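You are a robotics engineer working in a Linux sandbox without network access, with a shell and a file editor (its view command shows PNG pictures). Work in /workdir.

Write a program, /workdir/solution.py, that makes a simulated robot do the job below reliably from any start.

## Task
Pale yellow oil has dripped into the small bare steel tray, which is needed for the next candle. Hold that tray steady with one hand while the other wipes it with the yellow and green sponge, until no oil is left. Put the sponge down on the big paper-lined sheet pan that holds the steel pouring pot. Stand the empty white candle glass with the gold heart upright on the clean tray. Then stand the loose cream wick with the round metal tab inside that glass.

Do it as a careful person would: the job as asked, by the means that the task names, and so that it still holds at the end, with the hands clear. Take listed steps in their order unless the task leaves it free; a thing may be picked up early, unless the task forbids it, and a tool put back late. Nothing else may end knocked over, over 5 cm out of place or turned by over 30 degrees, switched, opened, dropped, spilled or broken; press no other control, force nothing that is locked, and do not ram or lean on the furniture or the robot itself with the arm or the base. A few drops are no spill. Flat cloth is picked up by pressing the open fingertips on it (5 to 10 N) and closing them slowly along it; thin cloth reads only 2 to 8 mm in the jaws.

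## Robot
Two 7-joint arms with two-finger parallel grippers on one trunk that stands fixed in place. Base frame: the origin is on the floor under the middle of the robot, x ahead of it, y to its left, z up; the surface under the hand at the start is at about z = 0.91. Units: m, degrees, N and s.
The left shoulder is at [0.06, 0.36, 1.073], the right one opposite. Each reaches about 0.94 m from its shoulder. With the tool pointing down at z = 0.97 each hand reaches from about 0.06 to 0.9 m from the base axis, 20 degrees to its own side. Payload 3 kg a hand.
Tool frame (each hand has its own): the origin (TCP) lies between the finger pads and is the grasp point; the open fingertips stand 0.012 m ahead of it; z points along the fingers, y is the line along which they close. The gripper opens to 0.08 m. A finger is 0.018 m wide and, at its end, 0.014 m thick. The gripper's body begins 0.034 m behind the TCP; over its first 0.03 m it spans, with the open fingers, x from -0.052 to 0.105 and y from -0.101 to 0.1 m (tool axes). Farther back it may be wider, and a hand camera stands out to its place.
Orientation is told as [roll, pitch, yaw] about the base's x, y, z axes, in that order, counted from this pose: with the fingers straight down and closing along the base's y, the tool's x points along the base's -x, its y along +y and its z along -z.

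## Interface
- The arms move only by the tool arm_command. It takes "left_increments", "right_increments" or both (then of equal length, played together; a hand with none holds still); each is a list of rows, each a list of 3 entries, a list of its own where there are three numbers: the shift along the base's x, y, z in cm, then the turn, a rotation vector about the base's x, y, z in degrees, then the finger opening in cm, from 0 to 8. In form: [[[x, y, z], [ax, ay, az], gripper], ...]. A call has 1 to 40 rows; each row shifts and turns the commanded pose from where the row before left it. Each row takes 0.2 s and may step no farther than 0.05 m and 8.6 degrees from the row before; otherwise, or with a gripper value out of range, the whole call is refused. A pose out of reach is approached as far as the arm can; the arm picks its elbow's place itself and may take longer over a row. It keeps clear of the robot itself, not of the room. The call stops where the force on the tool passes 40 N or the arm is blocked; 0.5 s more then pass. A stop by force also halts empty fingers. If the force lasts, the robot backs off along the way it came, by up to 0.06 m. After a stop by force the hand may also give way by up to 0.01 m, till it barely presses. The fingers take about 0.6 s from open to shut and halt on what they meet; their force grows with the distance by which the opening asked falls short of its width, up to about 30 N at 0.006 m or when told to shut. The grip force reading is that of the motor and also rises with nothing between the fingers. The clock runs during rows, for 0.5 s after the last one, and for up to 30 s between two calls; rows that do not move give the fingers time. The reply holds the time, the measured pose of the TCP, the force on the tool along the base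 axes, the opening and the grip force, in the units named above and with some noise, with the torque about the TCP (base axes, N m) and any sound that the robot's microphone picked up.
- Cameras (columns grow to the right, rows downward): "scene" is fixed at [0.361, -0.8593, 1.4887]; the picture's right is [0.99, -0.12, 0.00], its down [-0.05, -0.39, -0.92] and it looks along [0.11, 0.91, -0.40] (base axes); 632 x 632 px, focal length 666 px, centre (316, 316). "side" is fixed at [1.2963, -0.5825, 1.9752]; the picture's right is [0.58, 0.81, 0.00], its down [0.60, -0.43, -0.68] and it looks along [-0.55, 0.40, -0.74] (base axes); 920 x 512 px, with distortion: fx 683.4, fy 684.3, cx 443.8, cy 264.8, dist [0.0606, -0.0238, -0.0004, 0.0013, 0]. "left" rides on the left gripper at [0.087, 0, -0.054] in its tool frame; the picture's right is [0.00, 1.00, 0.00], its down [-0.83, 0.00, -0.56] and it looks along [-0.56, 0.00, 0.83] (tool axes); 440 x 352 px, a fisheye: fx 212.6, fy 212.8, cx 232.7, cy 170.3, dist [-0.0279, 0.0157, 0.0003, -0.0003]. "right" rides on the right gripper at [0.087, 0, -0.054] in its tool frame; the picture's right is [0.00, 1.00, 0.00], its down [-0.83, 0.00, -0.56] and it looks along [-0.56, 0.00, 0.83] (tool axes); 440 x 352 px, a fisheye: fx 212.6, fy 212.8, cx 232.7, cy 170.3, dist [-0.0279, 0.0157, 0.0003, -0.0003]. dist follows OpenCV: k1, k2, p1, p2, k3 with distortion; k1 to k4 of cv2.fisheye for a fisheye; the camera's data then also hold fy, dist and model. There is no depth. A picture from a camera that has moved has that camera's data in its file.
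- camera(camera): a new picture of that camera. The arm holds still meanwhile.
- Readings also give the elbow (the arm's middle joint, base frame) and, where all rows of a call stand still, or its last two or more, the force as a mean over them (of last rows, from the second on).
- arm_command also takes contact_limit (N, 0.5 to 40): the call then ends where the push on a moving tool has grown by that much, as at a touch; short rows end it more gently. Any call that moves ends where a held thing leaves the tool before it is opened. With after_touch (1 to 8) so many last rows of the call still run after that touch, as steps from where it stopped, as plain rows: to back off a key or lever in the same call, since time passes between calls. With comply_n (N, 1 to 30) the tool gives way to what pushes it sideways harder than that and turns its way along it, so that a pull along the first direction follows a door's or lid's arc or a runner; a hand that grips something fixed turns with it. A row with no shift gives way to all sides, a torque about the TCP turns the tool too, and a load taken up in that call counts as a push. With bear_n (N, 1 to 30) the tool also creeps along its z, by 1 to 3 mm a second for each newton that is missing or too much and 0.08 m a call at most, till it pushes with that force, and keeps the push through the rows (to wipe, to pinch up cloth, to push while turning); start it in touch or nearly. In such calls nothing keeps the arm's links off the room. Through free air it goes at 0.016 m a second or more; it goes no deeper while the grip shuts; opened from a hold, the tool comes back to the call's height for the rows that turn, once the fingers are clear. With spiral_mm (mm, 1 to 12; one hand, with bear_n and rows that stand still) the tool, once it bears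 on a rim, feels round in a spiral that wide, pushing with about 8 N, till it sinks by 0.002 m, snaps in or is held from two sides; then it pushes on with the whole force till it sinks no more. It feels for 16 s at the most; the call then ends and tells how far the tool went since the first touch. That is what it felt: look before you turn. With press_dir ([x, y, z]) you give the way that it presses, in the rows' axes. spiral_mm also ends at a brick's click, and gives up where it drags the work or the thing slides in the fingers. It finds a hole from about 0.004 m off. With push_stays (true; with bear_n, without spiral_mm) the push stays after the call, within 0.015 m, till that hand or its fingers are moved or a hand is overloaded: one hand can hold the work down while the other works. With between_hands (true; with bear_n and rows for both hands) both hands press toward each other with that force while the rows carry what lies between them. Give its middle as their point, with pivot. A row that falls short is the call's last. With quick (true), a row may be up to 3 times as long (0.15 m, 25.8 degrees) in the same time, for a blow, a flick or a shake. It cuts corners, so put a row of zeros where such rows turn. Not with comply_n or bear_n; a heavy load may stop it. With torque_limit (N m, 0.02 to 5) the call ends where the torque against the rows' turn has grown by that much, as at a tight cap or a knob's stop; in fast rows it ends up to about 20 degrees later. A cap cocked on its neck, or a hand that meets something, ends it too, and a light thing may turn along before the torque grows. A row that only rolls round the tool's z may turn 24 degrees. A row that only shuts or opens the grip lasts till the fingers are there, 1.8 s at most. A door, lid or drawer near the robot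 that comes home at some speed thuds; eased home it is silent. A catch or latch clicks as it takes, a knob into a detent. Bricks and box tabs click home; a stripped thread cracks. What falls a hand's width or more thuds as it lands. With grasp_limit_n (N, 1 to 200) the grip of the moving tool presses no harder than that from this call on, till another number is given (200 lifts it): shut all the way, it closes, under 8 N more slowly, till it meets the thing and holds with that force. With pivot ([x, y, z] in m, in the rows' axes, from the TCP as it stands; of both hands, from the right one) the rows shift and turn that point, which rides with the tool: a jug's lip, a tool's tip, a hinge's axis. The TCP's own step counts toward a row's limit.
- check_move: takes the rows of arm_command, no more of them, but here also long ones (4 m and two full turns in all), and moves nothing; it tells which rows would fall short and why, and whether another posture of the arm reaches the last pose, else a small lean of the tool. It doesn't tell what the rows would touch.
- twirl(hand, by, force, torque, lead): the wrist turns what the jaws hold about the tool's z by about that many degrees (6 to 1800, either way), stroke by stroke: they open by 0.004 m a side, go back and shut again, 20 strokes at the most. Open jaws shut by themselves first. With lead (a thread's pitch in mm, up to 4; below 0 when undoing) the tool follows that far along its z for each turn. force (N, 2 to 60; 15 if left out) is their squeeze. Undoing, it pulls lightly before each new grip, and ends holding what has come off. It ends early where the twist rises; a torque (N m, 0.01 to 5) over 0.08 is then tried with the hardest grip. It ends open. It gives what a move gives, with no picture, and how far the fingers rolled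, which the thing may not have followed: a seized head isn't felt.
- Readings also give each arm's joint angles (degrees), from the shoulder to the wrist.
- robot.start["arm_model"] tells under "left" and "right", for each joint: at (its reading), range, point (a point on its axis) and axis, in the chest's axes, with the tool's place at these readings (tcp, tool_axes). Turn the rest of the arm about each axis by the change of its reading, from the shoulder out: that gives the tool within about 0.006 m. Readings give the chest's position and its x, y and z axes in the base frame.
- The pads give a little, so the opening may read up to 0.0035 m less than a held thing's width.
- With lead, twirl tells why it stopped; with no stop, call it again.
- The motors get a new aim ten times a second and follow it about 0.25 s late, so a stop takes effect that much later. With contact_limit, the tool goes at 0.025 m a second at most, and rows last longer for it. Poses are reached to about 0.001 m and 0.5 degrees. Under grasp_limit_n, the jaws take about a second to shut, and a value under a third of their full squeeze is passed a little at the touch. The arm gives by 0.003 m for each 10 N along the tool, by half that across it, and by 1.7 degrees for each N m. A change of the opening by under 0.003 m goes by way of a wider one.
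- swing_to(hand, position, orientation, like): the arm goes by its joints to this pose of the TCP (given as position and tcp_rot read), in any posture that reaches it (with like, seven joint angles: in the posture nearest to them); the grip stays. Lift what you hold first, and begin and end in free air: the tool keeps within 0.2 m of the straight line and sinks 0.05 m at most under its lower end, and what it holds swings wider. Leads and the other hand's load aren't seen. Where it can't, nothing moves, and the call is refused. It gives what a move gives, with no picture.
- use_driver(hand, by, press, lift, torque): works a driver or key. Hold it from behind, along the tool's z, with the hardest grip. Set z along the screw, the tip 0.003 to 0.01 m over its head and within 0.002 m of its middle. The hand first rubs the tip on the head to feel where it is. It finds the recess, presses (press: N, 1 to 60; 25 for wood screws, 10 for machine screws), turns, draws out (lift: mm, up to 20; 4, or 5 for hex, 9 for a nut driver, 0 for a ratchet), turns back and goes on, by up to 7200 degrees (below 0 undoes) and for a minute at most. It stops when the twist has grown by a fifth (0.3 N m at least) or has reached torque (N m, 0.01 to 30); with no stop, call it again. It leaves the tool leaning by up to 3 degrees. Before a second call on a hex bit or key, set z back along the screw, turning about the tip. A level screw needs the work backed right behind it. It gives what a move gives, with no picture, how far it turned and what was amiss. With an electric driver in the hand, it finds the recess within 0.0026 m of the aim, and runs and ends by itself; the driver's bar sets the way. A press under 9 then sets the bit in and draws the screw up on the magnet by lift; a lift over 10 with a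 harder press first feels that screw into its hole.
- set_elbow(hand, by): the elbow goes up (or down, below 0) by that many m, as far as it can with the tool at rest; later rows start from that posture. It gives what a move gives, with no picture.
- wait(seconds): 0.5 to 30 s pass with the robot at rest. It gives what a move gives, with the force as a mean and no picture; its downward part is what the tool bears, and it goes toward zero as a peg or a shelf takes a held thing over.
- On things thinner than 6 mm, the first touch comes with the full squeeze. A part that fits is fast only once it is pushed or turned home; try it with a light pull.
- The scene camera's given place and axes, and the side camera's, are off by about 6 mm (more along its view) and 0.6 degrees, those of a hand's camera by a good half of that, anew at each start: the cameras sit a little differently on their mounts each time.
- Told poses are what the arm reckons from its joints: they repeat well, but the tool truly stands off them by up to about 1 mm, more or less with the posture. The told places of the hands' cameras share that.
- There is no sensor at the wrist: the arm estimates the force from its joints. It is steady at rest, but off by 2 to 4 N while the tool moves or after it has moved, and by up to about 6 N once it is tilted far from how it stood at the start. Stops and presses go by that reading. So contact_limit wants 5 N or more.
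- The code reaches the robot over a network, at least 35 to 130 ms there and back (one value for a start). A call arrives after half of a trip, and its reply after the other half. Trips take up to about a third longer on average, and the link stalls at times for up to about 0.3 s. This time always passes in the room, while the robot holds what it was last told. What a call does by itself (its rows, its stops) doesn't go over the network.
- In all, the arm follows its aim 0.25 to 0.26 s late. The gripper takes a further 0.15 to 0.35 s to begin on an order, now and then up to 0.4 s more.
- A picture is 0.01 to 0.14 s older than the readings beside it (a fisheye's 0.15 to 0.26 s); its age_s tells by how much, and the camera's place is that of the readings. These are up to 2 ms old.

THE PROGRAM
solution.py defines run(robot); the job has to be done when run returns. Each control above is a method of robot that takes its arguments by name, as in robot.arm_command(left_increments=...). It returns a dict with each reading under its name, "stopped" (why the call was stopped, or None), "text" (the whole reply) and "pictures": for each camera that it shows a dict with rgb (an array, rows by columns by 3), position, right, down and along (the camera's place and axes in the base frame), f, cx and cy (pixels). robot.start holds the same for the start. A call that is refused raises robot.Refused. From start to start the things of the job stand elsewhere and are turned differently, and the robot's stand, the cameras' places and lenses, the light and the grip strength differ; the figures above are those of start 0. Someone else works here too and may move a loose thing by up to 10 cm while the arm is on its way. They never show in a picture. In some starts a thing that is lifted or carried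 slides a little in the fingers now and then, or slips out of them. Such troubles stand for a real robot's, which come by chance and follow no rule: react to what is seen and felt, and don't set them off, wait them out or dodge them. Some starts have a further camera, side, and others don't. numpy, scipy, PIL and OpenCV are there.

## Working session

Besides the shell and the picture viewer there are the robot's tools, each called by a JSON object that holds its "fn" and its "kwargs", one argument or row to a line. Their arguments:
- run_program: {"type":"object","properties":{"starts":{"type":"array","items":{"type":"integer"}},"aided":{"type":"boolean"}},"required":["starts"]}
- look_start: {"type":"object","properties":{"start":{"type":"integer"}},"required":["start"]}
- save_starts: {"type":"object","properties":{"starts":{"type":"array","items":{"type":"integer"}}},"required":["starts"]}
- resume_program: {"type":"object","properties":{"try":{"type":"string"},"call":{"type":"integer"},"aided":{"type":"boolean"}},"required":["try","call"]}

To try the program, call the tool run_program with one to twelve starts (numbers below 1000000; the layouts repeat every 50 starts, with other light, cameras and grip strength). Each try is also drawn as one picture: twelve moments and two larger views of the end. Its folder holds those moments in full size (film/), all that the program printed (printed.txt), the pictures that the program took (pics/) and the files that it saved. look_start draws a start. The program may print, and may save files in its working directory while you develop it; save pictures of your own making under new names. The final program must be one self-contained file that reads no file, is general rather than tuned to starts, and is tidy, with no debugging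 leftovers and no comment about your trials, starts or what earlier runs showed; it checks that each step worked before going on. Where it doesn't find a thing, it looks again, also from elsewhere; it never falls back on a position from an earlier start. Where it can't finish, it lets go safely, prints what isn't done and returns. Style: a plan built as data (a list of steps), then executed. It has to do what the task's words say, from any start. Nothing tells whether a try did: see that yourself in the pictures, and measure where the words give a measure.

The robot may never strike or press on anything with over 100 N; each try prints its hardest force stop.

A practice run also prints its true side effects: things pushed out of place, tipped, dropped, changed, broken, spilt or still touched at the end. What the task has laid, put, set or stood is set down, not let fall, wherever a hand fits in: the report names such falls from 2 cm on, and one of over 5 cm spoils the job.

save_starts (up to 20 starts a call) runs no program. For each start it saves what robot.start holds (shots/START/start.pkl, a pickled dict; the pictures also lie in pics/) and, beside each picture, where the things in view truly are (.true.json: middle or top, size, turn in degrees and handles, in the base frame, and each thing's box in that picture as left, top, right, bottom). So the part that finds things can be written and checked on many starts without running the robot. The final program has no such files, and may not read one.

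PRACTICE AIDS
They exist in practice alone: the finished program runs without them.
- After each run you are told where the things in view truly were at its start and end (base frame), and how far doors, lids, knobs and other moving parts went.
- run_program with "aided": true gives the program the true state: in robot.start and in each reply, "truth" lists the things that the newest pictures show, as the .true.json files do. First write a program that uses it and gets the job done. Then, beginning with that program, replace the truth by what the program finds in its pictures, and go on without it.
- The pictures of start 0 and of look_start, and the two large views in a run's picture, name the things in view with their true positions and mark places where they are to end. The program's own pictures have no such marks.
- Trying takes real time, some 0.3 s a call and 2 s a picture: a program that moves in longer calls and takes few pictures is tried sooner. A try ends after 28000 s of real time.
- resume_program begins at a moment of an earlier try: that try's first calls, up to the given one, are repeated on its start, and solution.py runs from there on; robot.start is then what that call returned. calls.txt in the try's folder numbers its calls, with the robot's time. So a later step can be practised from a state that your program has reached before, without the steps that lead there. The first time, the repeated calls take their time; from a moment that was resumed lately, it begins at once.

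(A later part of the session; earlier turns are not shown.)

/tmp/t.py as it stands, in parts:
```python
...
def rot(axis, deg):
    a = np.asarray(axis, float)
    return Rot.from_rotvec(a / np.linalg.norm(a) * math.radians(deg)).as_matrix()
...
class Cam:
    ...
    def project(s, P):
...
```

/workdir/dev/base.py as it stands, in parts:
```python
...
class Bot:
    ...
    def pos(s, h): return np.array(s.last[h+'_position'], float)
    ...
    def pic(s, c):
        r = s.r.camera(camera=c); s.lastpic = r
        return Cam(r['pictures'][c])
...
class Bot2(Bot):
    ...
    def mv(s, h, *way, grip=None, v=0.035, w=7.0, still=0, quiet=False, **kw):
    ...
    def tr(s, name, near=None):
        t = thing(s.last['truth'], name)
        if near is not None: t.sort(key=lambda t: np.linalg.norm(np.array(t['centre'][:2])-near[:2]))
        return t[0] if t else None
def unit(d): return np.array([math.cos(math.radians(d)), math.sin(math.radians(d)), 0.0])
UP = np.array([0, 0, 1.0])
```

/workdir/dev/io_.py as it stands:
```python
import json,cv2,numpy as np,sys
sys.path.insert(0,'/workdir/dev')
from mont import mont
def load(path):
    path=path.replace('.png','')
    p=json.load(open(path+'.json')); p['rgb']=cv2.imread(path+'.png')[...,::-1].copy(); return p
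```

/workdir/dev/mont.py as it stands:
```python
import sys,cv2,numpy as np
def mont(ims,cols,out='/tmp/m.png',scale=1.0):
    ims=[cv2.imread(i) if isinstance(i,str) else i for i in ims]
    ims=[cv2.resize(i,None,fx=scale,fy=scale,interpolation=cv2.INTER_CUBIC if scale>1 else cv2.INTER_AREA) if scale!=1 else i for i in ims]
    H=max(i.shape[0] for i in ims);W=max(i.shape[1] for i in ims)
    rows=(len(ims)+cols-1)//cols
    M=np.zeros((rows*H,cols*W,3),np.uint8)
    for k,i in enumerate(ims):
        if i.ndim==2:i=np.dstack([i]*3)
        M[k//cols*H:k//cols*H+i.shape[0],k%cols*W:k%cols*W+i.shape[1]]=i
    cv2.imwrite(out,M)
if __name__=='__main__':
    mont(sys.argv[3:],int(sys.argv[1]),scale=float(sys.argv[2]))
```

View /tmp/m.png

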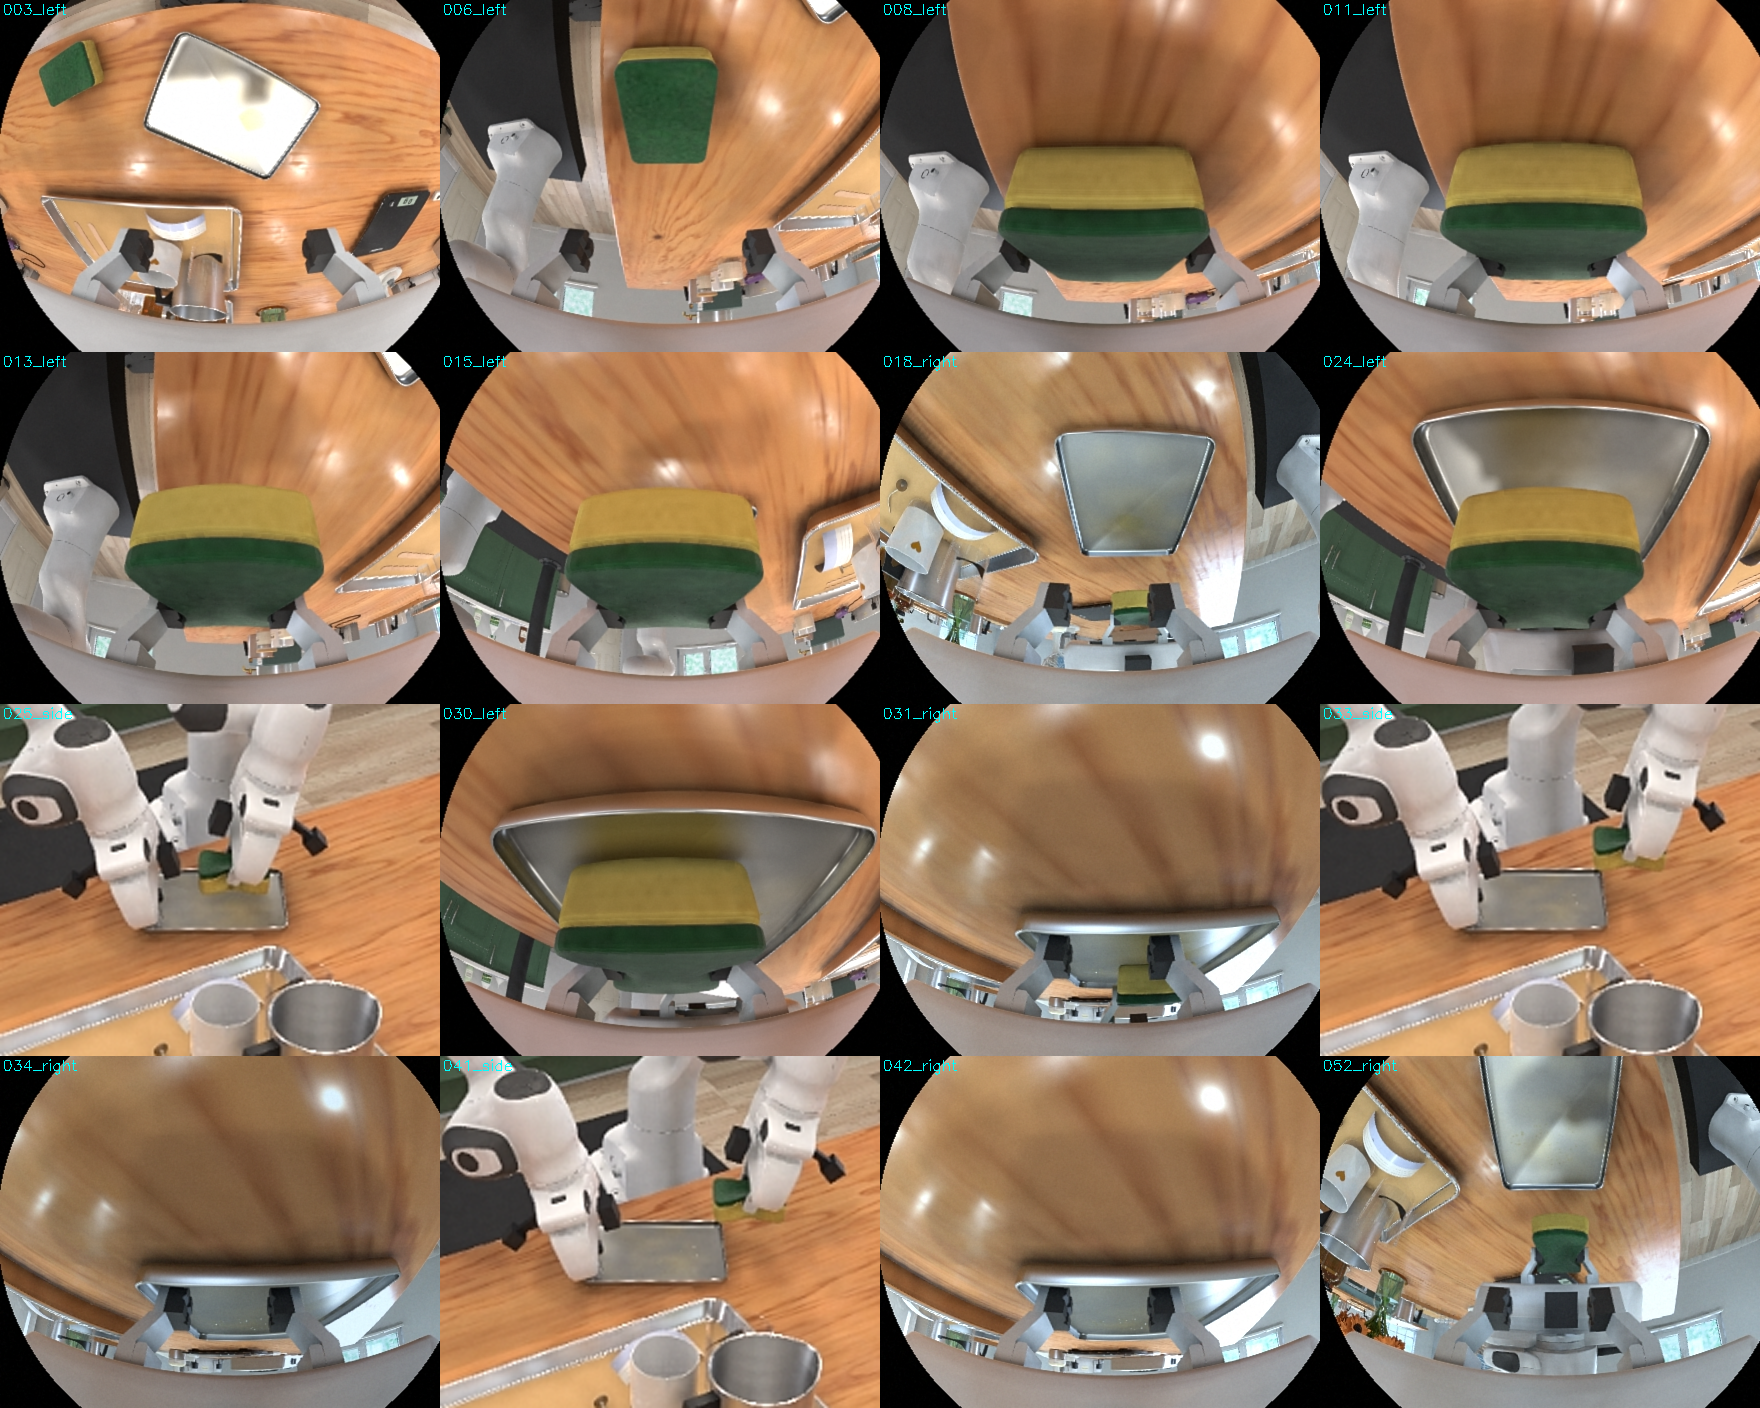

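```bash
cd /workdir/runs/006_start16; cat >> /workdir/dev/io_.py <<'E'
def trayview(f,c,yaw,res=0.0004,gain=2,z=0.913):
    from base import Cam,rot
    cam=Cam(load(f))
    U,V=np.meshgrid(np.arange(-0.11,0.11,res),np.arange(0.08,-0.08,-res))
    P=np.stack([U,V,0*U],-1)@rot([0,0,1],yaw).T+[c[0],c[1],z]
    uv=cam.project(P).astype(np.float32)
    a=cv2.remap(cam.rgb,uv[...,0],uv[...,1],cv2.INTER_CUBIC)[...,::-1].copy()
    lab=cv2.cvtColor(a,cv2.COLOR_BGR2LAB).astype(float); h,w=a.shape[:2]; m=np.median(lab[h//4:-h//4,w//4:-w//4].reshape(-1,3),0)
    lab[...,1:]=128+(lab[...,1:]-m[1:])*gain
    a=cv2.cvtColor(np.clip(lab,0,255).astype(np.uint8),cv2.COLOR_LAB2BGR)
    cv2.putText(a,f.split('/')[-1][:-4],(2,14),0,0.5,(255,0,0),2); return a
E
python3 - <<'E'
import sys,glob; sys.path.insert(0,'/workdir/dev')
from io_ import *
ims=[trayview(f'pics/{n}.png',(0.429,0.136),62) for n in ['000_side','033_side','049_side','018_right','052_right']]
a=cv2.imread('pics/050_right.png')[200:300,160:298]; ims.append(cv2.resize(a,(550,400),interpolation=cv2.INTER_CUBIC))
mont(ims,3)
E
```

```text
(no output)
```

View /tmp/m.png

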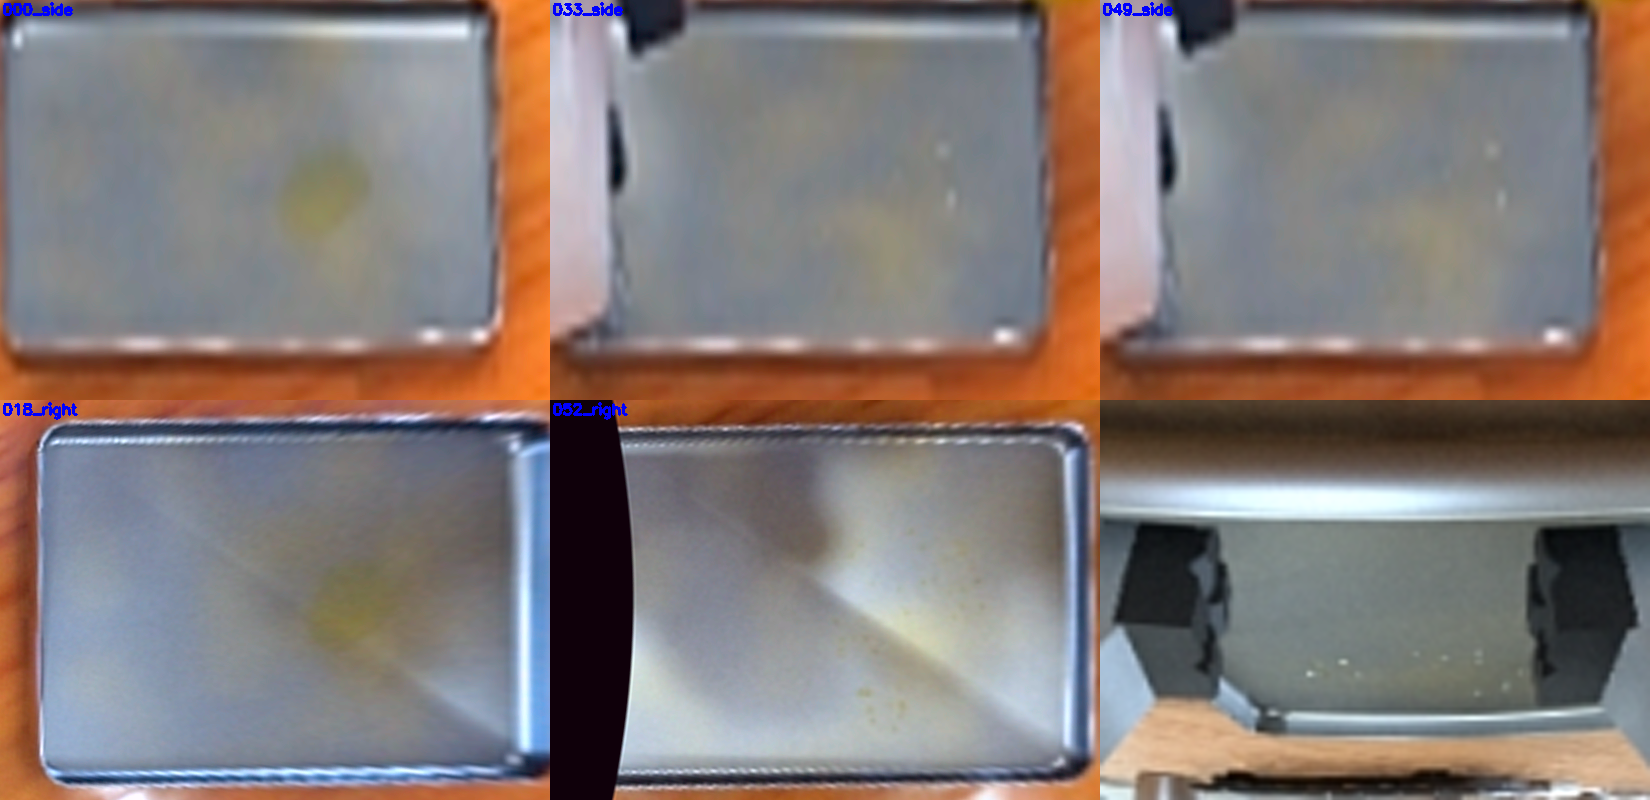

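```bash
cd /workdir; cat > dev/e5.py <<'E'
def run(robot):
    b = Bot2(robot); h, o = 'left', 'right'; b.grip[h] = 0.04; b.grip[o] = 0.04
    c = np.array([0.429, 0.136, 0.912]); TR = rot([0,0,1], 62); wy = -118; hy = 62
    mid = c + TR @ [0.03, 0, 0]; hp = c + TR @ [-0.079, -0.025, 0.014]
    def look():
        b.mv(h, (mid+0.10*UP, None), (mid+0.15*UP-0.2*unit(wy), None), quiet=True)
        b.mv(o, (hp+0.06*UP, None), (c + TR @ [0.06, 0, 0.06], (hy, 10)), quiet=True); b.pic(o)
    def wipe(F, n, v):
        b.mv(o, (hp+0.06*UP, (hy, -18)), (hp+0.004*UP, None), quiet=True)
        b.mv(o, still=8, bear_n=14, push_stays=True, press_dir=[0, 0, -1])
        b.mv(h, (mid+0.10*UP, None), (mid+0.03*UP, None), v=0.02, quiet=True)
        P = lambda u, v: (np.r_[(c + TR @ [u, v, 0])[:2], 0.942], None)
        for i in range(n):
            z = b.pos(h)[2]; P = lambda u, v: (np.r_[(c + TR @ [u, v, 0])[:2], z], None)
            b.mv(h, P(0.012, -0.029), P(0.043, -0.029), P(0.043, 0.029), P(0.012, 0.029), P(0.03, 0), v=v, bear_n=F, press_dir=[0, 0, -1])
    b.mv(h, (mid+0.15*UP-0.2*unit(wy), None))
    b.mv(o, (c + TR @ [0.06, 0, 0.06], (hy, 10))); b.pic(o)
    robot.wait(seconds=30); b.pic(o)
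    wipe(6, 2, 0.01); look()
    wipe(12, 3, 0.015); look()
    for i in range(3): robot.wait(seconds=30)
    b.pic(o)
    for i in range(4): robot.wait(seconds=30)
    b.pic(o)
E
cat dev/base.py dev/wplan.py dev/e5.py > solution.py
```

```text
(no output)
```

{"fn": "resume_program", "kwargs": {
  "try": "006_start16",
  "call": 45,
  "aided": true
}}

```text
start 16: the program ran to its end; ended at 351 s after 31 calls; force stops 1, the hardest at 40 N; side effects: sponge is still touched; picture: runs/007_start16/film.png
truly, at the start (base frame, m): sponge middle [0.348, -0.085, 0.926]; drip tray middle [0.429, 0.136, 0.915], turned 62.0 degrees; front sheet pan top [0.735, -0.074, 0.912], turned -91.0 degrees; candle glass middle [0.716, -0.009, 0.956], turned -91.0 degrees; drip tray top [0.426, 0.137, 0.912], turned 62.0 degrees; tabbed wick middle [0.749, -0.077, 0.918], turned -91.0 degrees; kitchen scale tare button middle [0.594, 0.465, 0.929], slid to -0.0 (shut 0.0, open 0.002); stirring stick middle [0.74, -0.244, 0.914], turned -3.0 degrees; stirring stick middle [0.738, -0.193, 0.914], turned -2.0 degrees; kitchen scale middle [0.68, 0.52, 0.919], turned -90.0 degrees; candle glass middle [0.718, 0.093, 0.956], turned -91.0 degrees; beaker middle [0.838, -0.243, 0.947], turned 95.0 degrees; beaker middle [0.834, -0.186, 0.947], turned 95.0 degrees; sheet pan middle [0.735, -0.074, 0.923], turned -91.0 degrees; curled label strip middle [0.632, 0.031, 0.927], turned -91.0 degrees; parchment liner middle [0.743, -0.074, 0.914], its own corners [[0.59, 0.137, 0.913], [0.585, -0.281, 0.913], [0.889, -0.263, 0.932], [0.893, 0.111, 0.93]], 100% lying open
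truly, at the end (base frame, m): sponge middle [0.536, 0.338, 1.052]; drip tray middle [0.414, 0.143, 0.915], turned 69.0 degrees; front sheet pan top [0.735, -0.074, 0.912], turned -91.0 degrees; candle glass middle [0.716, -0.009, 0.956], turned -91.0 degrees; drip tray top [0.411, 0.144, 0.912], turned 69.0 degrees; tabbed wick middle [0.749, -0.077, 0.918], turned -91.0 degrees; kitchen scale tare button middle [0.594, 0.465, 0.929], slid to -0.0 (shut 0.0, open 0.002); curled label strip middle [0.632, 0.031, 0.927], turned -91.0 degrees; kitchen scale middle [0.68, 0.52, 0.919], turned -90.0 degrees; candle glass middle [0.718, 0.093, 0.956], turned -91.0 degrees; sheet pan middle [0.735, -0.074, 0.923], turned -91.0 degrees; probe thermometer middle [0.6, 0.76, 0.917], turned -90.0 degrees; pouring pot middle [0.819, 0.03, 0.972], turned 89.0 degrees; parchment liner middle [0.743, -0.074, 0.914], its own corners [[0.59, 0.137, 0.913], [0.585, -0.281, 0.913], [0.889, -0.263, 0.932], [0.893, 0.111, 0.93]], 100% lying open; dial middle [0.9, 0.55, 0.958], turned to 0.0 degrees (shut 0.0, open 355.0); kitchen timer middle [0.9, 0.55, 0.927], turned -90.0 degrees
truly, parts that move: kitchen scale tare button slides from 0 (shut) to 2 (open) mm: -0 at the start, -0 to -0 on the way, -0 at the end; dial turns from 0 (shut) to 355 (open) degrees: 0 at the start, 0 to 0 on the way, 0 at the end
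l t 58.4 [0.5368, 0.3388, 1.0622] [-0.1, -17.9, -117.9] err 0.0004 F [-1.5, -0.8, -1.8] w 0.0415 5.4 q [16.4, -6.5, -18.9, 126.3, 14.2, 69.7, -126.1] 
r t 60.0 [0.4571, 0.1892, 0.9717] [-0.2, 10.3, 61.8] err 0.0004 F [1.1, 1.4, 0.8] w 0.04 0.1 q [40.1, 35.9, 19.2, 81.6, -12.6, 74.8, -0.6] 
r t 94.9 [0.4148, 0.0552, 0.9281] [0.0, -18.3, 62.1] err 0.0027 F [-1.3, -0.7, 13.7] w 0.04 0.0 q [26.3, 7.9, 22.9, 139.9, 4.7, 15.1, -18.0] 
l t 103.4 [0.4431, 0.1626, 0.9365] [-0.1, -17.8, -117.9] err 0.006 F [-3.6, -0.7, 4.5] w 0.042 7.3 q [27.2, -5.7, -4.6, 147.4, 25.8, 43.0, -115.0] 
l t 108.4 [0.4424, 0.1622, 0.9359] [-0.1, -17.8, -117.9] err 0.001 F [-4.2, -0.2, 6.0] w 0.042 6.8 q [26.7, -5.7, -4.0, 147.5, 26.0, 42.9, -115.1] 
r t 117.1 [0.4139, 0.0549, 0.9283] [0.0, -18.2, 61.9] err 0.002 F [-1.5, -2.3, 14.6] w 0.04 0.0 q [24.1, 7.9, 24.9, 140.0, 3.5, 15.2, -16.8] 
l t 125.2 [0.4438, 0.1627, 0.9316] [-0.2, -18.0, -117.9] err 0.0112 F [-6.5, 0.3, 11.5] w 0.0423 7.6 q [25.7, -4.8, -3.1, 147.3, 26.6, 42.6, -115.9] 
l t 128.9 [0.4425, 0.1628, 0.9286] [-0.2, -18.0, -118.0] err 0.0031 F [-6.4, 0.0, 10.9] w 0.0423 7.7 q [25.3, -4.6, -2.6, 147.6, 26.9, 42.2, -116.2] 
l t 132.1 [0.4208, 0.1753, 0.9294] [0.0, -17.8, -118.0] err 0.0257 F [-0.4, 1.7, 4.2] w 0.042 7.2 q [24.6, -8.8, -2.2, 152.2, 26.8, 41.6, -116.5] stopped in row 14 (left hand): the force on the tool passed its limit at 40 N (the readings are from after the stop); the commanded pose is now the measured one
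```

```bash
cd /workdir/runs/007_start16; python3 - <<'E'
import sys,glob; sys.path.insert(0,'/workdir/dev')
from io_ import *
fs=sorted(glob.glob('pics/*right.png')); print(fs)
ims=[trayview(f,(0.429,0.136),62) for f in fs[-6:]]
mont(ims,3)
E
```

```text
['pics/053_right.png', 'pics/057_right.png', 'pics/060_right.png', 'pics/070_right.png', 'pics/082_right.png', 'pics/089_right.png', 'pics/098_right.png']
```

View /tmp/m.png

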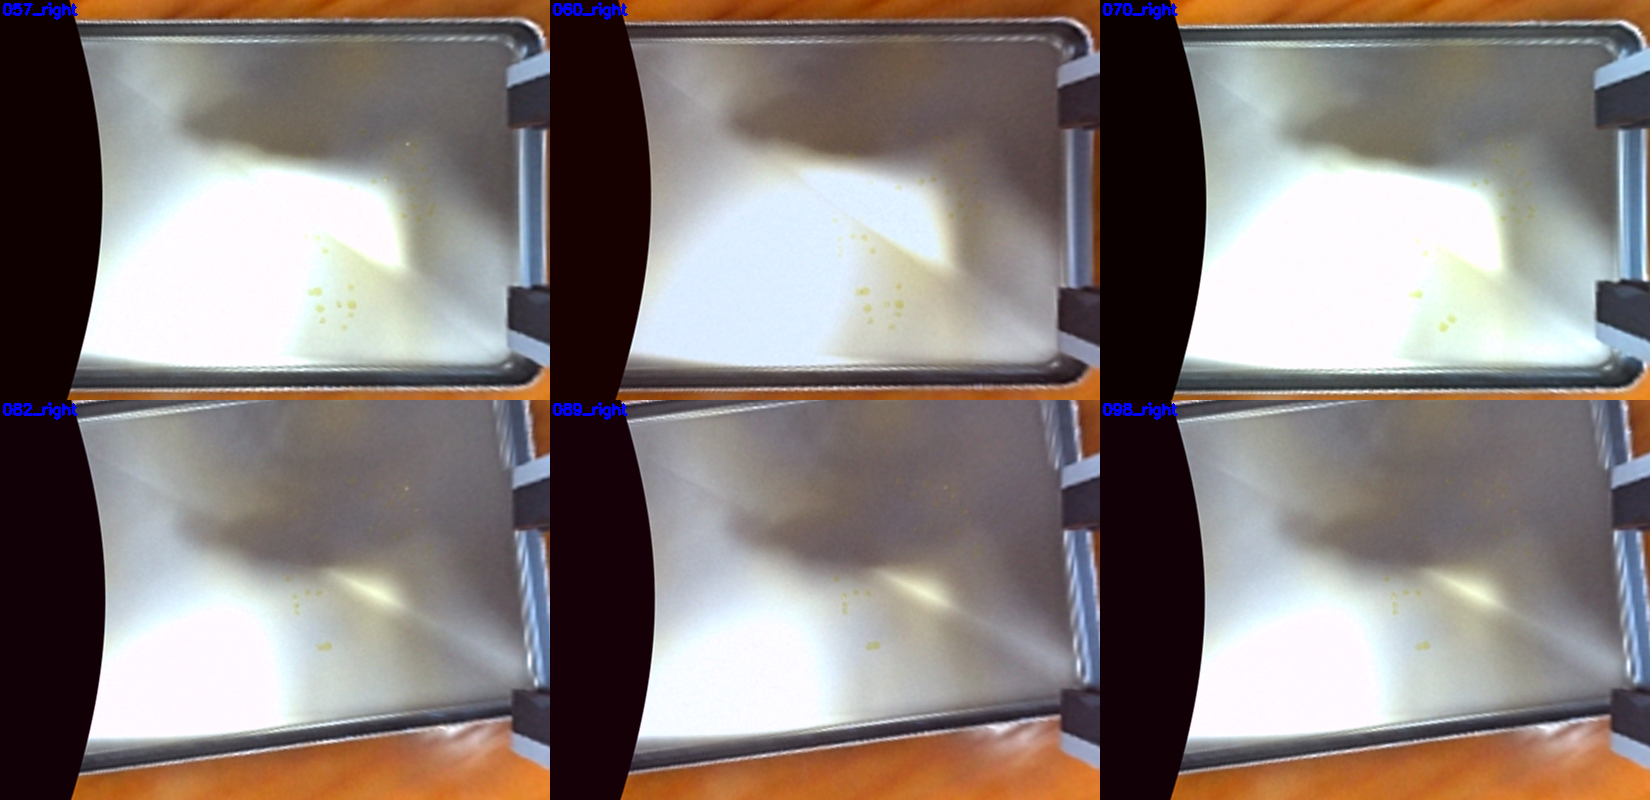

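```bash
cd /workdir; sed -n 10,22p runs/006_start16/calls.txt | tr '\n' ';'; cat > dev/e6.py <<'E'
def run(robot):
    b = Bot2(robot); h, o = 'left', 'right'; b.grip[h] = 0.04; b.grip[o] = 0.04
    c = np.array([0.429, 0.136, 0.912]); TR = rot([0,0,1], 62); wy = -118; hy = 62
    mid = c + TR @ [0.03, 0.01, 0]; hp = c + TR @ [-0.079, -0.025, 0.014]
    Z = 0.937
    P = lambda u, v, z=Z: (np.r_[(c + TR @ [u, v, 0])[:2], z], None)
    def look():
        b.mv(h, (b.pos(h)+0.06*UP, None), (mid+0.15*UP-0.2*unit(wy), None), quiet=True)
        b.mv(o, (b.pos(o)+0.05*UP, None), (c + TR @ [0.05, 0, 0.05], (hy, -8)), quiet=True); b.pic(o)
    def start(u, v):
        b.mv(o, (hp+0.06*UP, (hy, -18)), (hp+0.004*UP, None), quiet=True)
        b.mv(o, still=8, bear_n=14, push_stays=True, press_dir=[0, 0, -1], quiet=True)
        b.mv(h, P(u, v, 1.0), P(u, v, 0.95), v=0.02, quiet=True); b.mv(h, P(u, v), v=0.004)
    b.mv(o, (hp+0.12*UP, (hy, -18)))
    look()
    start(0.03, 0.01); look()
    start(0.03, 0.01); robot.wait(seconds=6); look()
    start(0.03, 0.01); b.mv(h, P(0.04, 0.01), P(0.02, 0.01), P(0.04, 0.01), P(0.02, 0.01), v=0.002); look()
    start(0.03, 0.01); b.mv(h, P(0.03, 0.027), P(0.03, -0.027), P(0.03, 0.027), P(0.03, -0.027), v=0.004); look()
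    start(0.03, 0.01); b.mv(h, *[P(0.03, 0.027), P(0.03, -0.027)]*8, v=0.02); look()
E
cat dev/base.py dev/wplan.py dev/e6.py > solution.py
```

```text
10 15.8 s arm_command;11 15.8 s camera;12 19.0 s arm_command;13 19.1 s camera;14 23.0 s arm_command;15 23.1 s camera;16 24.4 s arm_command;17 26.1 s arm_command;18 28.3 s arm_command;19 30.1 s arm_command;20 30.1 s camera;21 30.2 s camera;22 31.2 s arm_command;
```

{"fn": "resume_program", "kwargs": {
  "try": "006_start16",
  "call": 12,
  "aided": true
}}

```text
start 16: the program ran to its end; ended at 126 s after 45 calls; force stops 0; side effects: sponge is still touched; picture: runs/008_start16/film.png
truly, at the start (base frame, m): sponge middle [0.348, -0.085, 0.926]; drip tray middle [0.429, 0.136, 0.915], turned 62.0 degrees; front sheet pan top [0.735, -0.074, 0.912], turned -91.0 degrees; candle glass middle [0.716, -0.009, 0.956], turned -91.0 degrees; drip tray top [0.426, 0.137, 0.912], turned 62.0 degrees; tabbed wick middle [0.749, -0.077, 0.918], turned -91.0 degrees; kitchen scale tare button middle [0.594, 0.465, 0.929], slid to -0.0 (shut 0.0, open 0.002); stirring stick middle [0.74, -0.244, 0.914], turned -3.0 degrees; stirring stick middle [0.738, -0.193, 0.914], turned -2.0 degrees; kitchen scale middle [0.68, 0.52, 0.919], turned -90.0 degrees; candle glass middle [0.718, 0.093, 0.956], turned -91.0 degrees; beaker middle [0.838, -0.243, 0.947], turned 95.0 degrees; beaker middle [0.834, -0.186, 0.947], turned 95.0 degrees; sheet pan middle [0.735, -0.074, 0.923], turned -91.0 degrees; curled label strip middle [0.632, 0.031, 0.927], turned -91.0 degrees; parchment liner middle [0.743, -0.074, 0.914], its own corners [[0.59, 0.137, 0.913], [0.585, -0.281, 0.913], [0.889, -0.263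, 0.932], [0.893, 0.111, 0.93]], 100% lying open
truly, at the end (base frame, m): sponge middle [0.528, 0.344, 1.045]; drip tray middle [0.429, 0.136, 0.915], turned 62.0 degrees; front sheet pan top [0.735, -0.074, 0.912], turned -91.0 degrees; candle glass middle [0.716, -0.009, 0.956], turned -91.0 degrees; drip tray top [0.427, 0.137, 0.912], turned 62.0 degrees; tabbed wick middle [0.749, -0.077, 0.918], turned -91.0 degrees; kitchen scale tare button middle [0.594, 0.465, 0.929], slid to -0.0 (shut 0.0, open 0.002); curled label strip middle [0.632, 0.031, 0.927], turned -91.0 degrees; kitchen scale middle [0.68, 0.52, 0.919], turned -90.0 degrees; candle glass middle [0.718, 0.093, 0.956], turned -91.0 degrees; sheet pan middle [0.735, -0.074, 0.923], turned -91.0 degrees; probe thermometer middle [0.6, 0.76, 0.917], turned -90.0 degrees; parchment liner middle [0.743, -0.074, 0.914], its own corners [[0.59, 0.137, 0.913], [0.585, -0.281, 0.913], [0.889, -0.263, 0.932], [0.893, 0.111, 0.93]], 100% lying open; pouring pot middle [0.819, 0.03, 0.972], turned 89.0 degrees; dial middle [0.9, 0.55, 0.958], turned to 0.0 degrees (shut 0.0, open 355.0); kitchen timer middle [0.9, 0.55, 0.927], turned -90.0 degrees
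truly, parts that move: kitchen scale tare button slides from 0 (shut) to 2 (open) mm: -0 at the start, -0 to -0 on the way, -0 at the end; dial turns from 0 (shut) to 355 (open) degrees: 0 at the start, 0 to 0 on the way, 0 at the end
r t 22.8 [0.4144, 0.0535, 1.0473] [-0.3, -17.9, 61.8] err 0.0017 F [0.7, 0.9, 2.7] w 0.04 0.0 q [30.0, -6.4, 18.8, 135.0, 10.2, 33.9, -20.4] 
l t 35.2 [0.4351, 0.1672, 0.9399] [0.1, -17.8, -117.9] err 0.003 F [0.2, -0.6, 6.4] w 0.042 6.9 q [29.7, -7.7, -7.3, 149.2, 25.0, 42.9, -114.5] 
l t 47.9 [0.4348, 0.1672, 0.9396] [0.1, -17.7, -117.9] err 0.0027 F [1.0, 0.4, 5.2] w 0.042 6.8 q [29.0, -7.7, -6.6, 149.2, 25.1, 42.9, -114.6] 
l t 67.2 [0.435, 0.1673, 0.9392] [0.1, -17.7, -117.9] err 0.0023 F [-2.0, 0.1, 7.1] w 0.042 6.5 q [28.4, -7.6, -6.0, 149.2, 25.3, 42.9, -114.7] 
l t 74.7 [0.4305, 0.1584, 0.9378] [0.1, -17.7, -117.9] err 0.0012 F [1.5, 3.9, 3.9] w 0.042 6.9 q [29.0, -7.6, -5.1, 149.5, 25.8, 42.2, -113.9] 
l t 87.6 [0.4346, 0.167, 0.939] [0.1, -17.7, -117.9] err 0.002 F [-1.6, 0.9, 5.2] w 0.042 6.6 q [27.9, -7.6, -5.4, 149.2, 25.4, 42.8, -114.8] 
l t 98.1 [0.4662, 0.1502, 0.9372] [-0.1, -17.8, -117.9] err 0.0008 F [-3.3, 2.6, 5.0] w 0.042 6.7 q [27.7, -1.7, -4.8, 142.6, 25.8, 43.8, -114.5] 
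l t 111.0 [0.4345, 0.1675, 0.9397] [0.1, -17.8, -117.9] err 0.0027 F [-0.8, 1.2, 6.8] w 0.042 6.5 q [26.7, -7.7, -4.2, 149.3, 25.6, 43.0, -114.9] 
l t 121.4 [0.4666, 0.1499, 0.9365] [-0.2, -17.8, -117.9] err 0.0006 F [-2.6, 1.1, 5.4] w 0.042 6.2 q [25.6, -1.6, -2.7, 142.5, 25.9, 43.9, -114.6]
```

```bash
cd /workdir/runs/008_start16; python3 - <<'E'
import sys,glob; sys.path.insert(0,'/workdir/dev')
from io_ import *
fs=sorted(glob.glob('pics/*right.png')); print(fs)
ims=[trayview(f,(0.429,0.136),62) for f in fs[-6:]]
mont(ims,3)
E
```

```text
['pics/020_right.png', 'pics/030_right.png', 'pics/040_right.png', 'pics/051_right.png', 'pics/064_right.png', 'pics/075_right.png']
```

View /tmp/m.png

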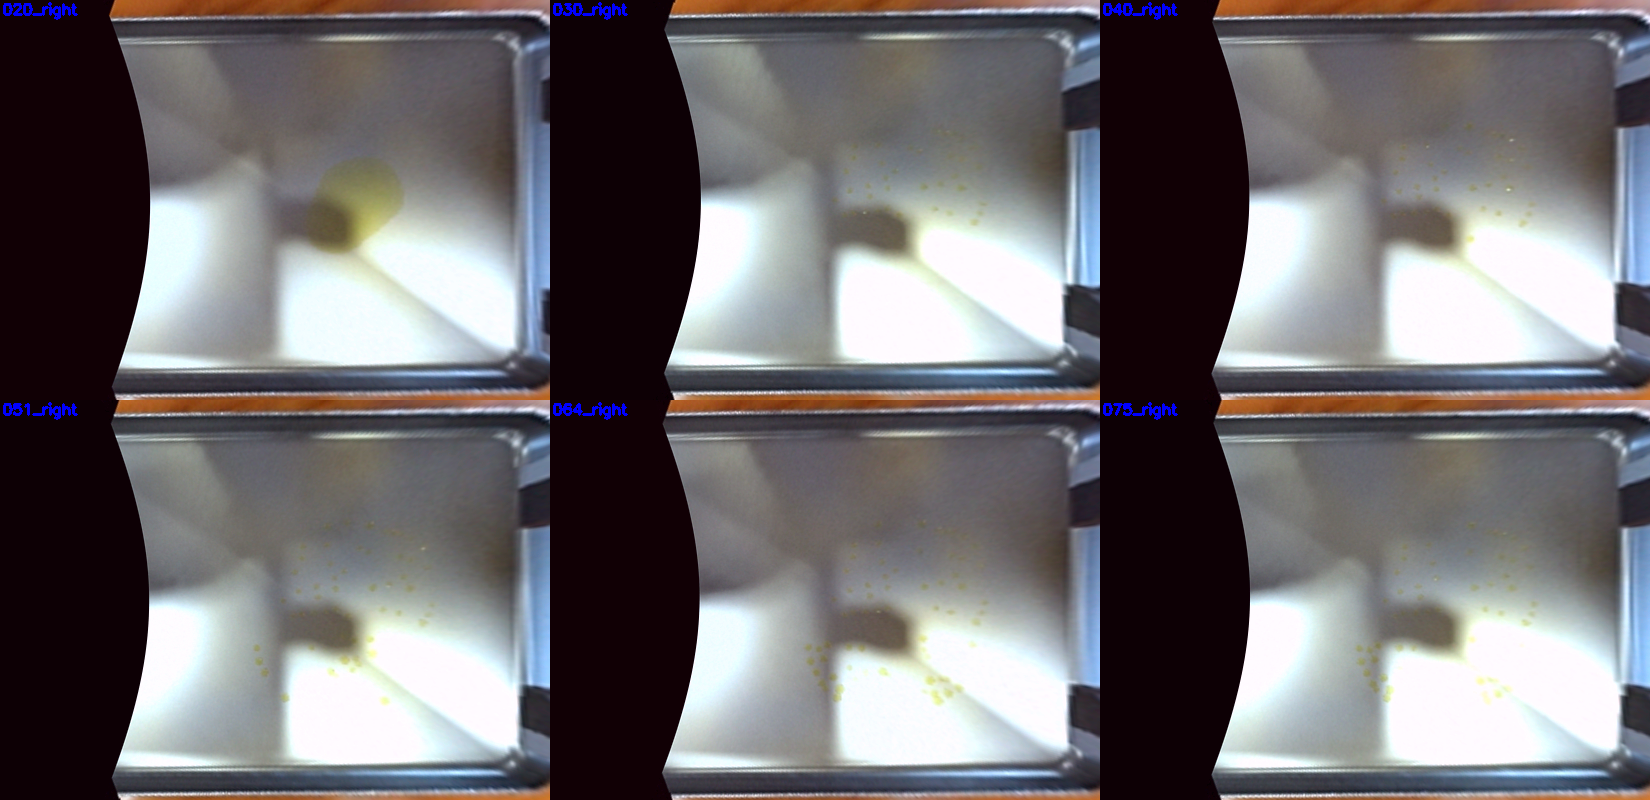

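```bash
cd /workdir; cat > dev/e7.py <<'E'
def run(robot):
    b = Bot2(robot); h, o = 'left', 'right'; b.grip[h] = 0.04; b.grip[o] = 0.04
    c = np.array([0.429, 0.136, 0.912]); TR = rot([0,0,1], 62); wy = -118; hy = 62
    mid = c + TR @ [0.03, 0.01, 0]; hp = c + TR @ [-0.079, -0.025, 0.014]
    P = lambda u, v, z: (np.r_[(c + TR @ [u, v, 0])[:2], z], None)
    def look():
        b.mv(h, (b.pos(h)+0.06*UP, None), (mid+0.15*UP-0.2*unit(wy), (wy, -18)), quiet=True)
        b.mv(o, (c + TR @ [0.03, 0, 0.05], (hy, -18)), quiet=True); b.pic(o); print(b.tr('drip tray'))
        b.mv(o, (c + TR @ [-0.2, 0, 0.15], (hy, -18)), quiet=True)
    def start(u, v, z, yaw=wy):
        b.mv(h, (P(u, v, 1.0)[0], (yaw, -18)), P(u, v, 0.95), v=0.02, quiet=True); b.mv(h, P(u, v, z), v=0.004)
    b.mv(o, (c + TR @ [-0.2, 0, 0.15], (hy, -18)))
    start(0.008, 0.01, 0.939); look()
    start(0.008, 0.01, 0.939, wy+180); robot.wait(seconds=3); look()
    start(0.03, 0.01, 0.9425); b.mv(h, *[P(0.03, 0.027, 0.9425), P(0.03, -0.027, 0.9425)]*2, v=0.004); look()
    start(0.04, 0.01, 0.941); b.mv(h, *[P(-0.04, 0.01, 0.941), P(0.04, 0.01, 0.941)]*3, v=0.01); look()
    start(0.03, 0.0, 0.941, wy+90); b.mv(h, *[P(-0.055, 0.0, 0.941), P(0.055, 0.0, 0.941)]*3, v=0.01); look()
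    start(0.03, 0.0, 0.941); b.mv(h, *[P(u, v, 0.941) for u, v in [(0.042, -0.028), (-0.042, -0.028), (-0.042, 0), (0.042, 0), (0.042, 0.028), (-0.042, 0.028)]*3], v=0.012); look()
E
cat dev/base.py dev/wplan.py dev/e7.py > solution.py
```

```text
(no output)
```

{"fn": "resume_program", "kwargs": {
  "try": "006_start16",
  "call": 12
}}

```text
start 16: the program crashed; ended at 31 s after 6 calls; force stops 0; side effects: sponge is still touched; picture: runs/009_start16/film.png
truly, at the start (base frame, m): sponge middle [0.348, -0.085, 0.926]; drip tray middle [0.429, 0.136, 0.915], turned 62.0 degrees; front sheet pan top [0.735, -0.074, 0.912], turned -91.0 degrees; candle glass middle [0.716, -0.009, 0.956], turned -91.0 degrees; drip tray top [0.426, 0.137, 0.912], turned 62.0 degrees; tabbed wick middle [0.749, -0.077, 0.918], turned -91.0 degrees; kitchen scale tare button middle [0.594, 0.465, 0.929], slid to -0.0 (shut 0.0, open 0.002); stirring stick middle [0.74, -0.244, 0.914], turned -3.0 degrees; stirring stick middle [0.738, -0.193, 0.914], turned -2.0 degrees; kitchen scale middle [0.68, 0.52, 0.919], turned -90.0 degrees; candle glass middle [0.718, 0.093, 0.956], turned -91.0 degrees; beaker middle [0.838, -0.243, 0.947], turned 95.0 degrees; beaker middle [0.834, -0.186, 0.947], turned 95.0 degrees; sheet pan middle [0.735, -0.074, 0.923], turned -91.0 degrees; curled label strip middle [0.632, 0.031, 0.927], turned -91.0 degrees; parchment liner middle [0.743, -0.074, 0.914], its own corners [[0.59, 0.137, 0.913], [0.585, -0.281, 0.913], [0.889, -0.263, 0.932], [0.893, 0.111, 0.93]], 100% lying open
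truly, at the end (base frame, m): sponge middle [0.528, 0.344, 1.046]; drip tray middle [0.429, 0.136, 0.915], turned 62.0 degrees; front sheet pan top [0.735, -0.074, 0.912], turned -91.0 degrees; candle glass middle [0.716, -0.009, 0.956], turned -91.0 degrees; drip tray top [0.426, 0.137, 0.912], turned 62.0 degrees; tabbed wick middle [0.749, -0.077, 0.918], turned -91.0 degrees; kitchen scale tare button middle [0.594, 0.465, 0.929], slid to -0.0 (shut 0.0, open 0.002); curled label strip middle [0.632, 0.031, 0.927], turned -91.0 degrees; kitchen scale middle [0.68, 0.52, 0.919], turned -90.0 degrees; candle glass middle [0.718, 0.093, 0.956], turned -91.0 degrees; sheet pan middle [0.735, -0.074, 0.923], turned -91.0 degrees; probe thermometer middle [0.6, 0.76, 0.917], turned -90.0 degrees; parchment liner middle [0.743, -0.074, 0.914], its own corners [[0.59, 0.137, 0.913], [0.585, -0.281, 0.913], [0.889, -0.263, 0.932], [0.893, 0.111, 0.93]], 100% lying open; pouring pot middle [0.819, 0.03, 0.972], turned 89.0 degrees; dial middle [0.9, 0.55, 0.958], turned to 0.0 degrees (shut 0.0, open 355.0); kitchen timer middle [0.9, 0.55, 0.927], turned -90.0 degrees
truly, parts that move: kitchen scale tare button slides from 0 (shut) to 2 (open) mm: -0 at the start, -0 to -0 on the way, -0 at the end; tool drawer slides from 0 (shut) to 300 (open) mm: 0 at the start, 0 to 0 on the way, 0 at the end; dial turns from 0 (shut) to 355 (open) degrees: 0 at the start, 0 to 0 on the way, 0 at the end
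r t 22.5 [0.3354, -0.04, 1.0627] [-0.1, -17.9, 61.8] err 0.001 F [0.9, -0.5, 1.4] w 0.04 0.1 q [35.7, -30.3, 13.1, 154.6, 17.2, 38.8, -25.8] 
l t 26.2 [0.4237, 0.1475, 0.9408] [0.1, -18.2, -117.8] err 0.0018 F [0.4, -0.8, 5.2] w 0.042 6.2 q [31.5, -8.2, -6.0, 149.8, 26.4, 42.2, -112.6] 
Traceback (most recent call last):
  File "solution.py", line 171, in run
    start(0.008, 0.01, 0.939); look()
                               ~~~~^^
  File "solution.py", line 166, in look
    b.mv(o, (c + TR @ [0.03, 0, 0.05], (hy, -18)), quiet=True); b.pic(o); print(b.tr('drip tray'))
                                                                                ~~~~^^^^^^^^^^^^^
  File "solution.py", line 104, in tr
    t = thing(s.last['truth'], name)
              ~~~~~~^^^^^^^^^
KeyError: 'truth'
```

{"fn": "resume_program", "kwargs": {
  "try": "006_start16",
  "call": 12,
  "aided": true
}}

```text
start 16: the program ran to its end; ended at 160 s after 47 calls; force stops 0; side effects: sponge is still touched; picture: runs/010_start16/film.png
truly, at the start (base frame, m): sponge middle [0.348, -0.085, 0.926]; drip tray middle [0.429, 0.136, 0.915], turned 62.0 degrees; front sheet pan top [0.735, -0.074, 0.912], turned -91.0 degrees; candle glass middle [0.716, -0.009, 0.956], turned -91.0 degrees; drip tray top [0.426, 0.137, 0.912], turned 62.0 degrees; tabbed wick middle [0.749, -0.077, 0.918], turned -91.0 degrees; kitchen scale tare button middle [0.594, 0.465, 0.929], slid to -0.0 (shut 0.0, open 0.002); stirring stick middle [0.74, -0.244, 0.914], turned -3.0 degrees; stirring stick middle [0.738, -0.193, 0.914], turned -2.0 degrees; kitchen scale middle [0.68, 0.52, 0.919], turned -90.0 degrees; candle glass middle [0.718, 0.093, 0.956], turned -91.0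 degrees; beaker middle [0.838, -0.243, 0.947], turned 95.0 degrees; beaker middle [0.834, -0.186, 0.947], turned 95.0 degrees; sheet pan middle [0.735, -0.074, 0.923], turned -91.0 degrees; curled label strip middle [0.632, 0.031, 0.927], turned -91.0 degrees; parchment liner middle [0.743, -0.074, 0.914], its own corners [[0.59, 0.137, 0.913], [0.585, -0.281, 0.913], [0.889, -0.263, 0.932], [0.893, 0.111, 0.93]], 100% lying open
truly, at the end (base frame, m): sponge middle [0.527, 0.342, 1.046]; drip tray middle [0.429, 0.136, 0.915], turned 62.0 degrees; front sheet pan top [0.735, -0.074, 0.912], turned -91.0 degrees; candle glass middle [0.716, -0.009, 0.956], turned -91.0 degrees; drip tray top [0.426, 0.137, 0.912], turned 62.0 degrees; tabbed wick middle [0.749, -0.077, 0.918], turned -91.0 degrees; kitchen scale tare button middle [0.594, 0.465, 0.929], slid to -0.0 (shut 0.0, open 0.002); label drawer middle [0.487, 0.28, 0.829], slid to 0.0 (shut 0.0, open 0.3); kitchen scale middle [0.68, 0.52, 0.919], turned -90.0 degrees; curled label strip middle [0.632, 0.031, 0.927], turned -91.0 degrees; candle glass middle [0.718, 0.093, 0.956], turned -91.0 degrees; probe thermometer middle [0.6, 0.76, 0.917], turned -90.0 degrees; sheet pan middle [0.735, -0.074, 0.923], turned -91.0 degrees; pouring pot middle [0.819, 0.03, 0.972], turned 89.0 degrees; parchment liner middle [0.743, -0.074, 0.914], its own corners [[0.59, 0.137, 0.913], [0.585, -0.281, 0.913], [0.889, -0.263, 0.932], [0.893, 0.111, 0.93]], 100% lying open; dial middle [0.9, 0.55, 0.958], turned to 0.0 degrees (shut 0.0, open 355.0)
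truly, parts that move: kitchen scale tare button slides from 0 (shut) to 2 (open) mm: -0 at the start, -0 to -0 on the way, -0 at the end; tool drawer slides from 0 (shut) to 300 (open) mm: 0 at the start, 0 to 0 on the way, 0 at the end; dial turns from 0 (shut) to 355 (open) degrees: 0 at the start, 0 to 0 on the way, 0 at the end; label drawer slides from 0 (shut) to 300 (open) mm: 0 at the start, 0 to 0 on the way, 0 at the end
r t 22.5 [0.3354, -0.04, 1.0627] [-0.1, -17.9, 61.8] err 0.001 F [0.9, -0.5, 1.4] w 0.04 0.1 q [35.7, -30.3, 13.1, 154.6, 17.2, 38.8, -25.8] 
l t 26.2 [0.4237, 0.1475, 0.9408] [0.1, -18.2, -117.8] err 0.0018 F [0.4, -0.8, 5.2] w 0.042 6.2 q [31.5, -8.2, -6.0, 149.8, 26.4, 42.2, -112.6] 
{'name': 'drip tray', 'centre': [0.429, 0.136, 0.915], 'size': [0.2, 0.14, 0.011], 'yaw': 62.0, 'tilt': 0, 'foot_top_z': [0.91, 0.921]}
l t 40.5 [0.4238, 0.1473, 0.9402] [-0.1, -17.7, 61.5] err 0.0013 F [0.1, -0.5, 7.3] w 0.042 6.7 q [-31.6, -20.7, 69.1, 150.0, 2.7, 39.9, 95.2] 
{'name': 'drip tray', 'centre': [0.429, 0.136, 0.915], 'size': [0.2, 0.14, 0.011], 'yaw': 62.0, 'tilt': 0, 'foot_top_z': [0.91, 0.921]}
l t 59.2 [0.4347, 0.1676, 0.9434] [0.0, -18.1, -118.2] err 0.0011 F [-1.8, -1.7, 2.9] w 0.0418 6.5 q [32.7, -8.3, -10.5, 149.1, 24.3, 43.6, -114.3] 
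l t 69.7 [0.4668, 0.1505, 0.9423] [-0.1, -18.0, -118.2] err 0.0007 F [-2.7, 0.6, 1.3] w 0.0418 6.1 q [32.5, -2.3, -9.9, 142.4, 25.4, 44.7, -114.4] 
{'name': 'drip tray', 'centre': [0.429, 0.136, 0.915], 'size': [0.2, 0.14, 0.011], 'yaw': 62.0, 'tilt': 0, 'foot_top_z': [0.91, 0.921]}
l t 81.0 [0.4391, 0.176, 0.9426] [0.5, -17.9, -117.8] err 0.0016 F [-2.2, 0.4, 3.6] w 0.0418 6.4 q [30.3, -8.2, -9.3, 149.2, 24.5, 43.3, -115.2] 
l t 92.0 [0.4382, 0.1747, 0.941] [0.5, -18.0, -117.9] err 0.0015 F [-1.5, -2.9, 3.4] w 0.0418 6.7 q [29.4, -8.0, -8.2, 149.3, 25.0, 43.1, -115.6] 
{'name': 'drip tray', 'centre': [0.429, 0.136, 0.915], 'size': [0.2, 0.14, 0.011], 'yaw': 62.0, 'tilt': 0, 'foot_top_z': [0.91, 0.921]}
l t 103.7 [0.4435, 0.1617, 0.9423] [0.0, -17.9, -27.7] err 0.0016 F [1.3, -1.9, 1.9] w 0.0418 6.5 q [11.7, -12.2, 18.3, 160.6, 13.3, 13.4, -9.9] 
l t 117.7 [0.4544, 0.1833, 0.9414] [0.1, -18.0, -27.8] err 0.0014 F [-1.1, -4.3, 0.8] w 0.0418 6.3 q [12.8, -11.8, 13.6, 160.6, 13.5, 13.3, -13.8] 
{'name': 'drip tray', 'centre': [0.429, 0.136, 0.915], 'size': [0.2, 0.14, 0.011], 'yaw': 62.0, 'tilt': 0, 'foot_top_z': [0.91, 0.921]}
l t 130.2 [0.4434, 0.1621, 0.9425] [0.1, -17.9, -117.8] err 0.0016 F [-1.8, -0.9, 4.1] w 0.0418 6.5 q [34.0, -6.6, -11.5, 147.4, 24.5, 43.3, -113.7] 
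l t 152.9 [0.387, 0.1137, 0.9411] [0.1, -17.8, -117.7] err 0.0029 F [0.1, 2.2, 2.1] w 0.0418 6.6 q [39.1, -11.1, -6.5, 153.4, 26.7, 39.1, -106.1] 
{'name': 'drip tray', 'centre': [0.429, 0.136, 0.915], 'size': [0.2, 0.14, 0.011], 'yaw': 62.0, 'tilt': 0, 'foot_top_z': [0.91, 0.921]}
```

```bash
cd /workdir/runs/010_start16; python3 - <<'E'
import sys,glob; sys.path.insert(0,'/workdir/dev')
from io_ import *
fs=sorted(glob.glob('pics/*right.png')); print(fs)
ims=[trayview(f,(0.429,0.136),62,gain=3) for f in fs[-6:]]
mont(ims,3)
E
```

```text
['pics/024_right.png', 'pics/033_right.png', 'pics/044_right.png', 'pics/055_right.png', 'pics/066_right.png', 'pics/079_right.png']
```

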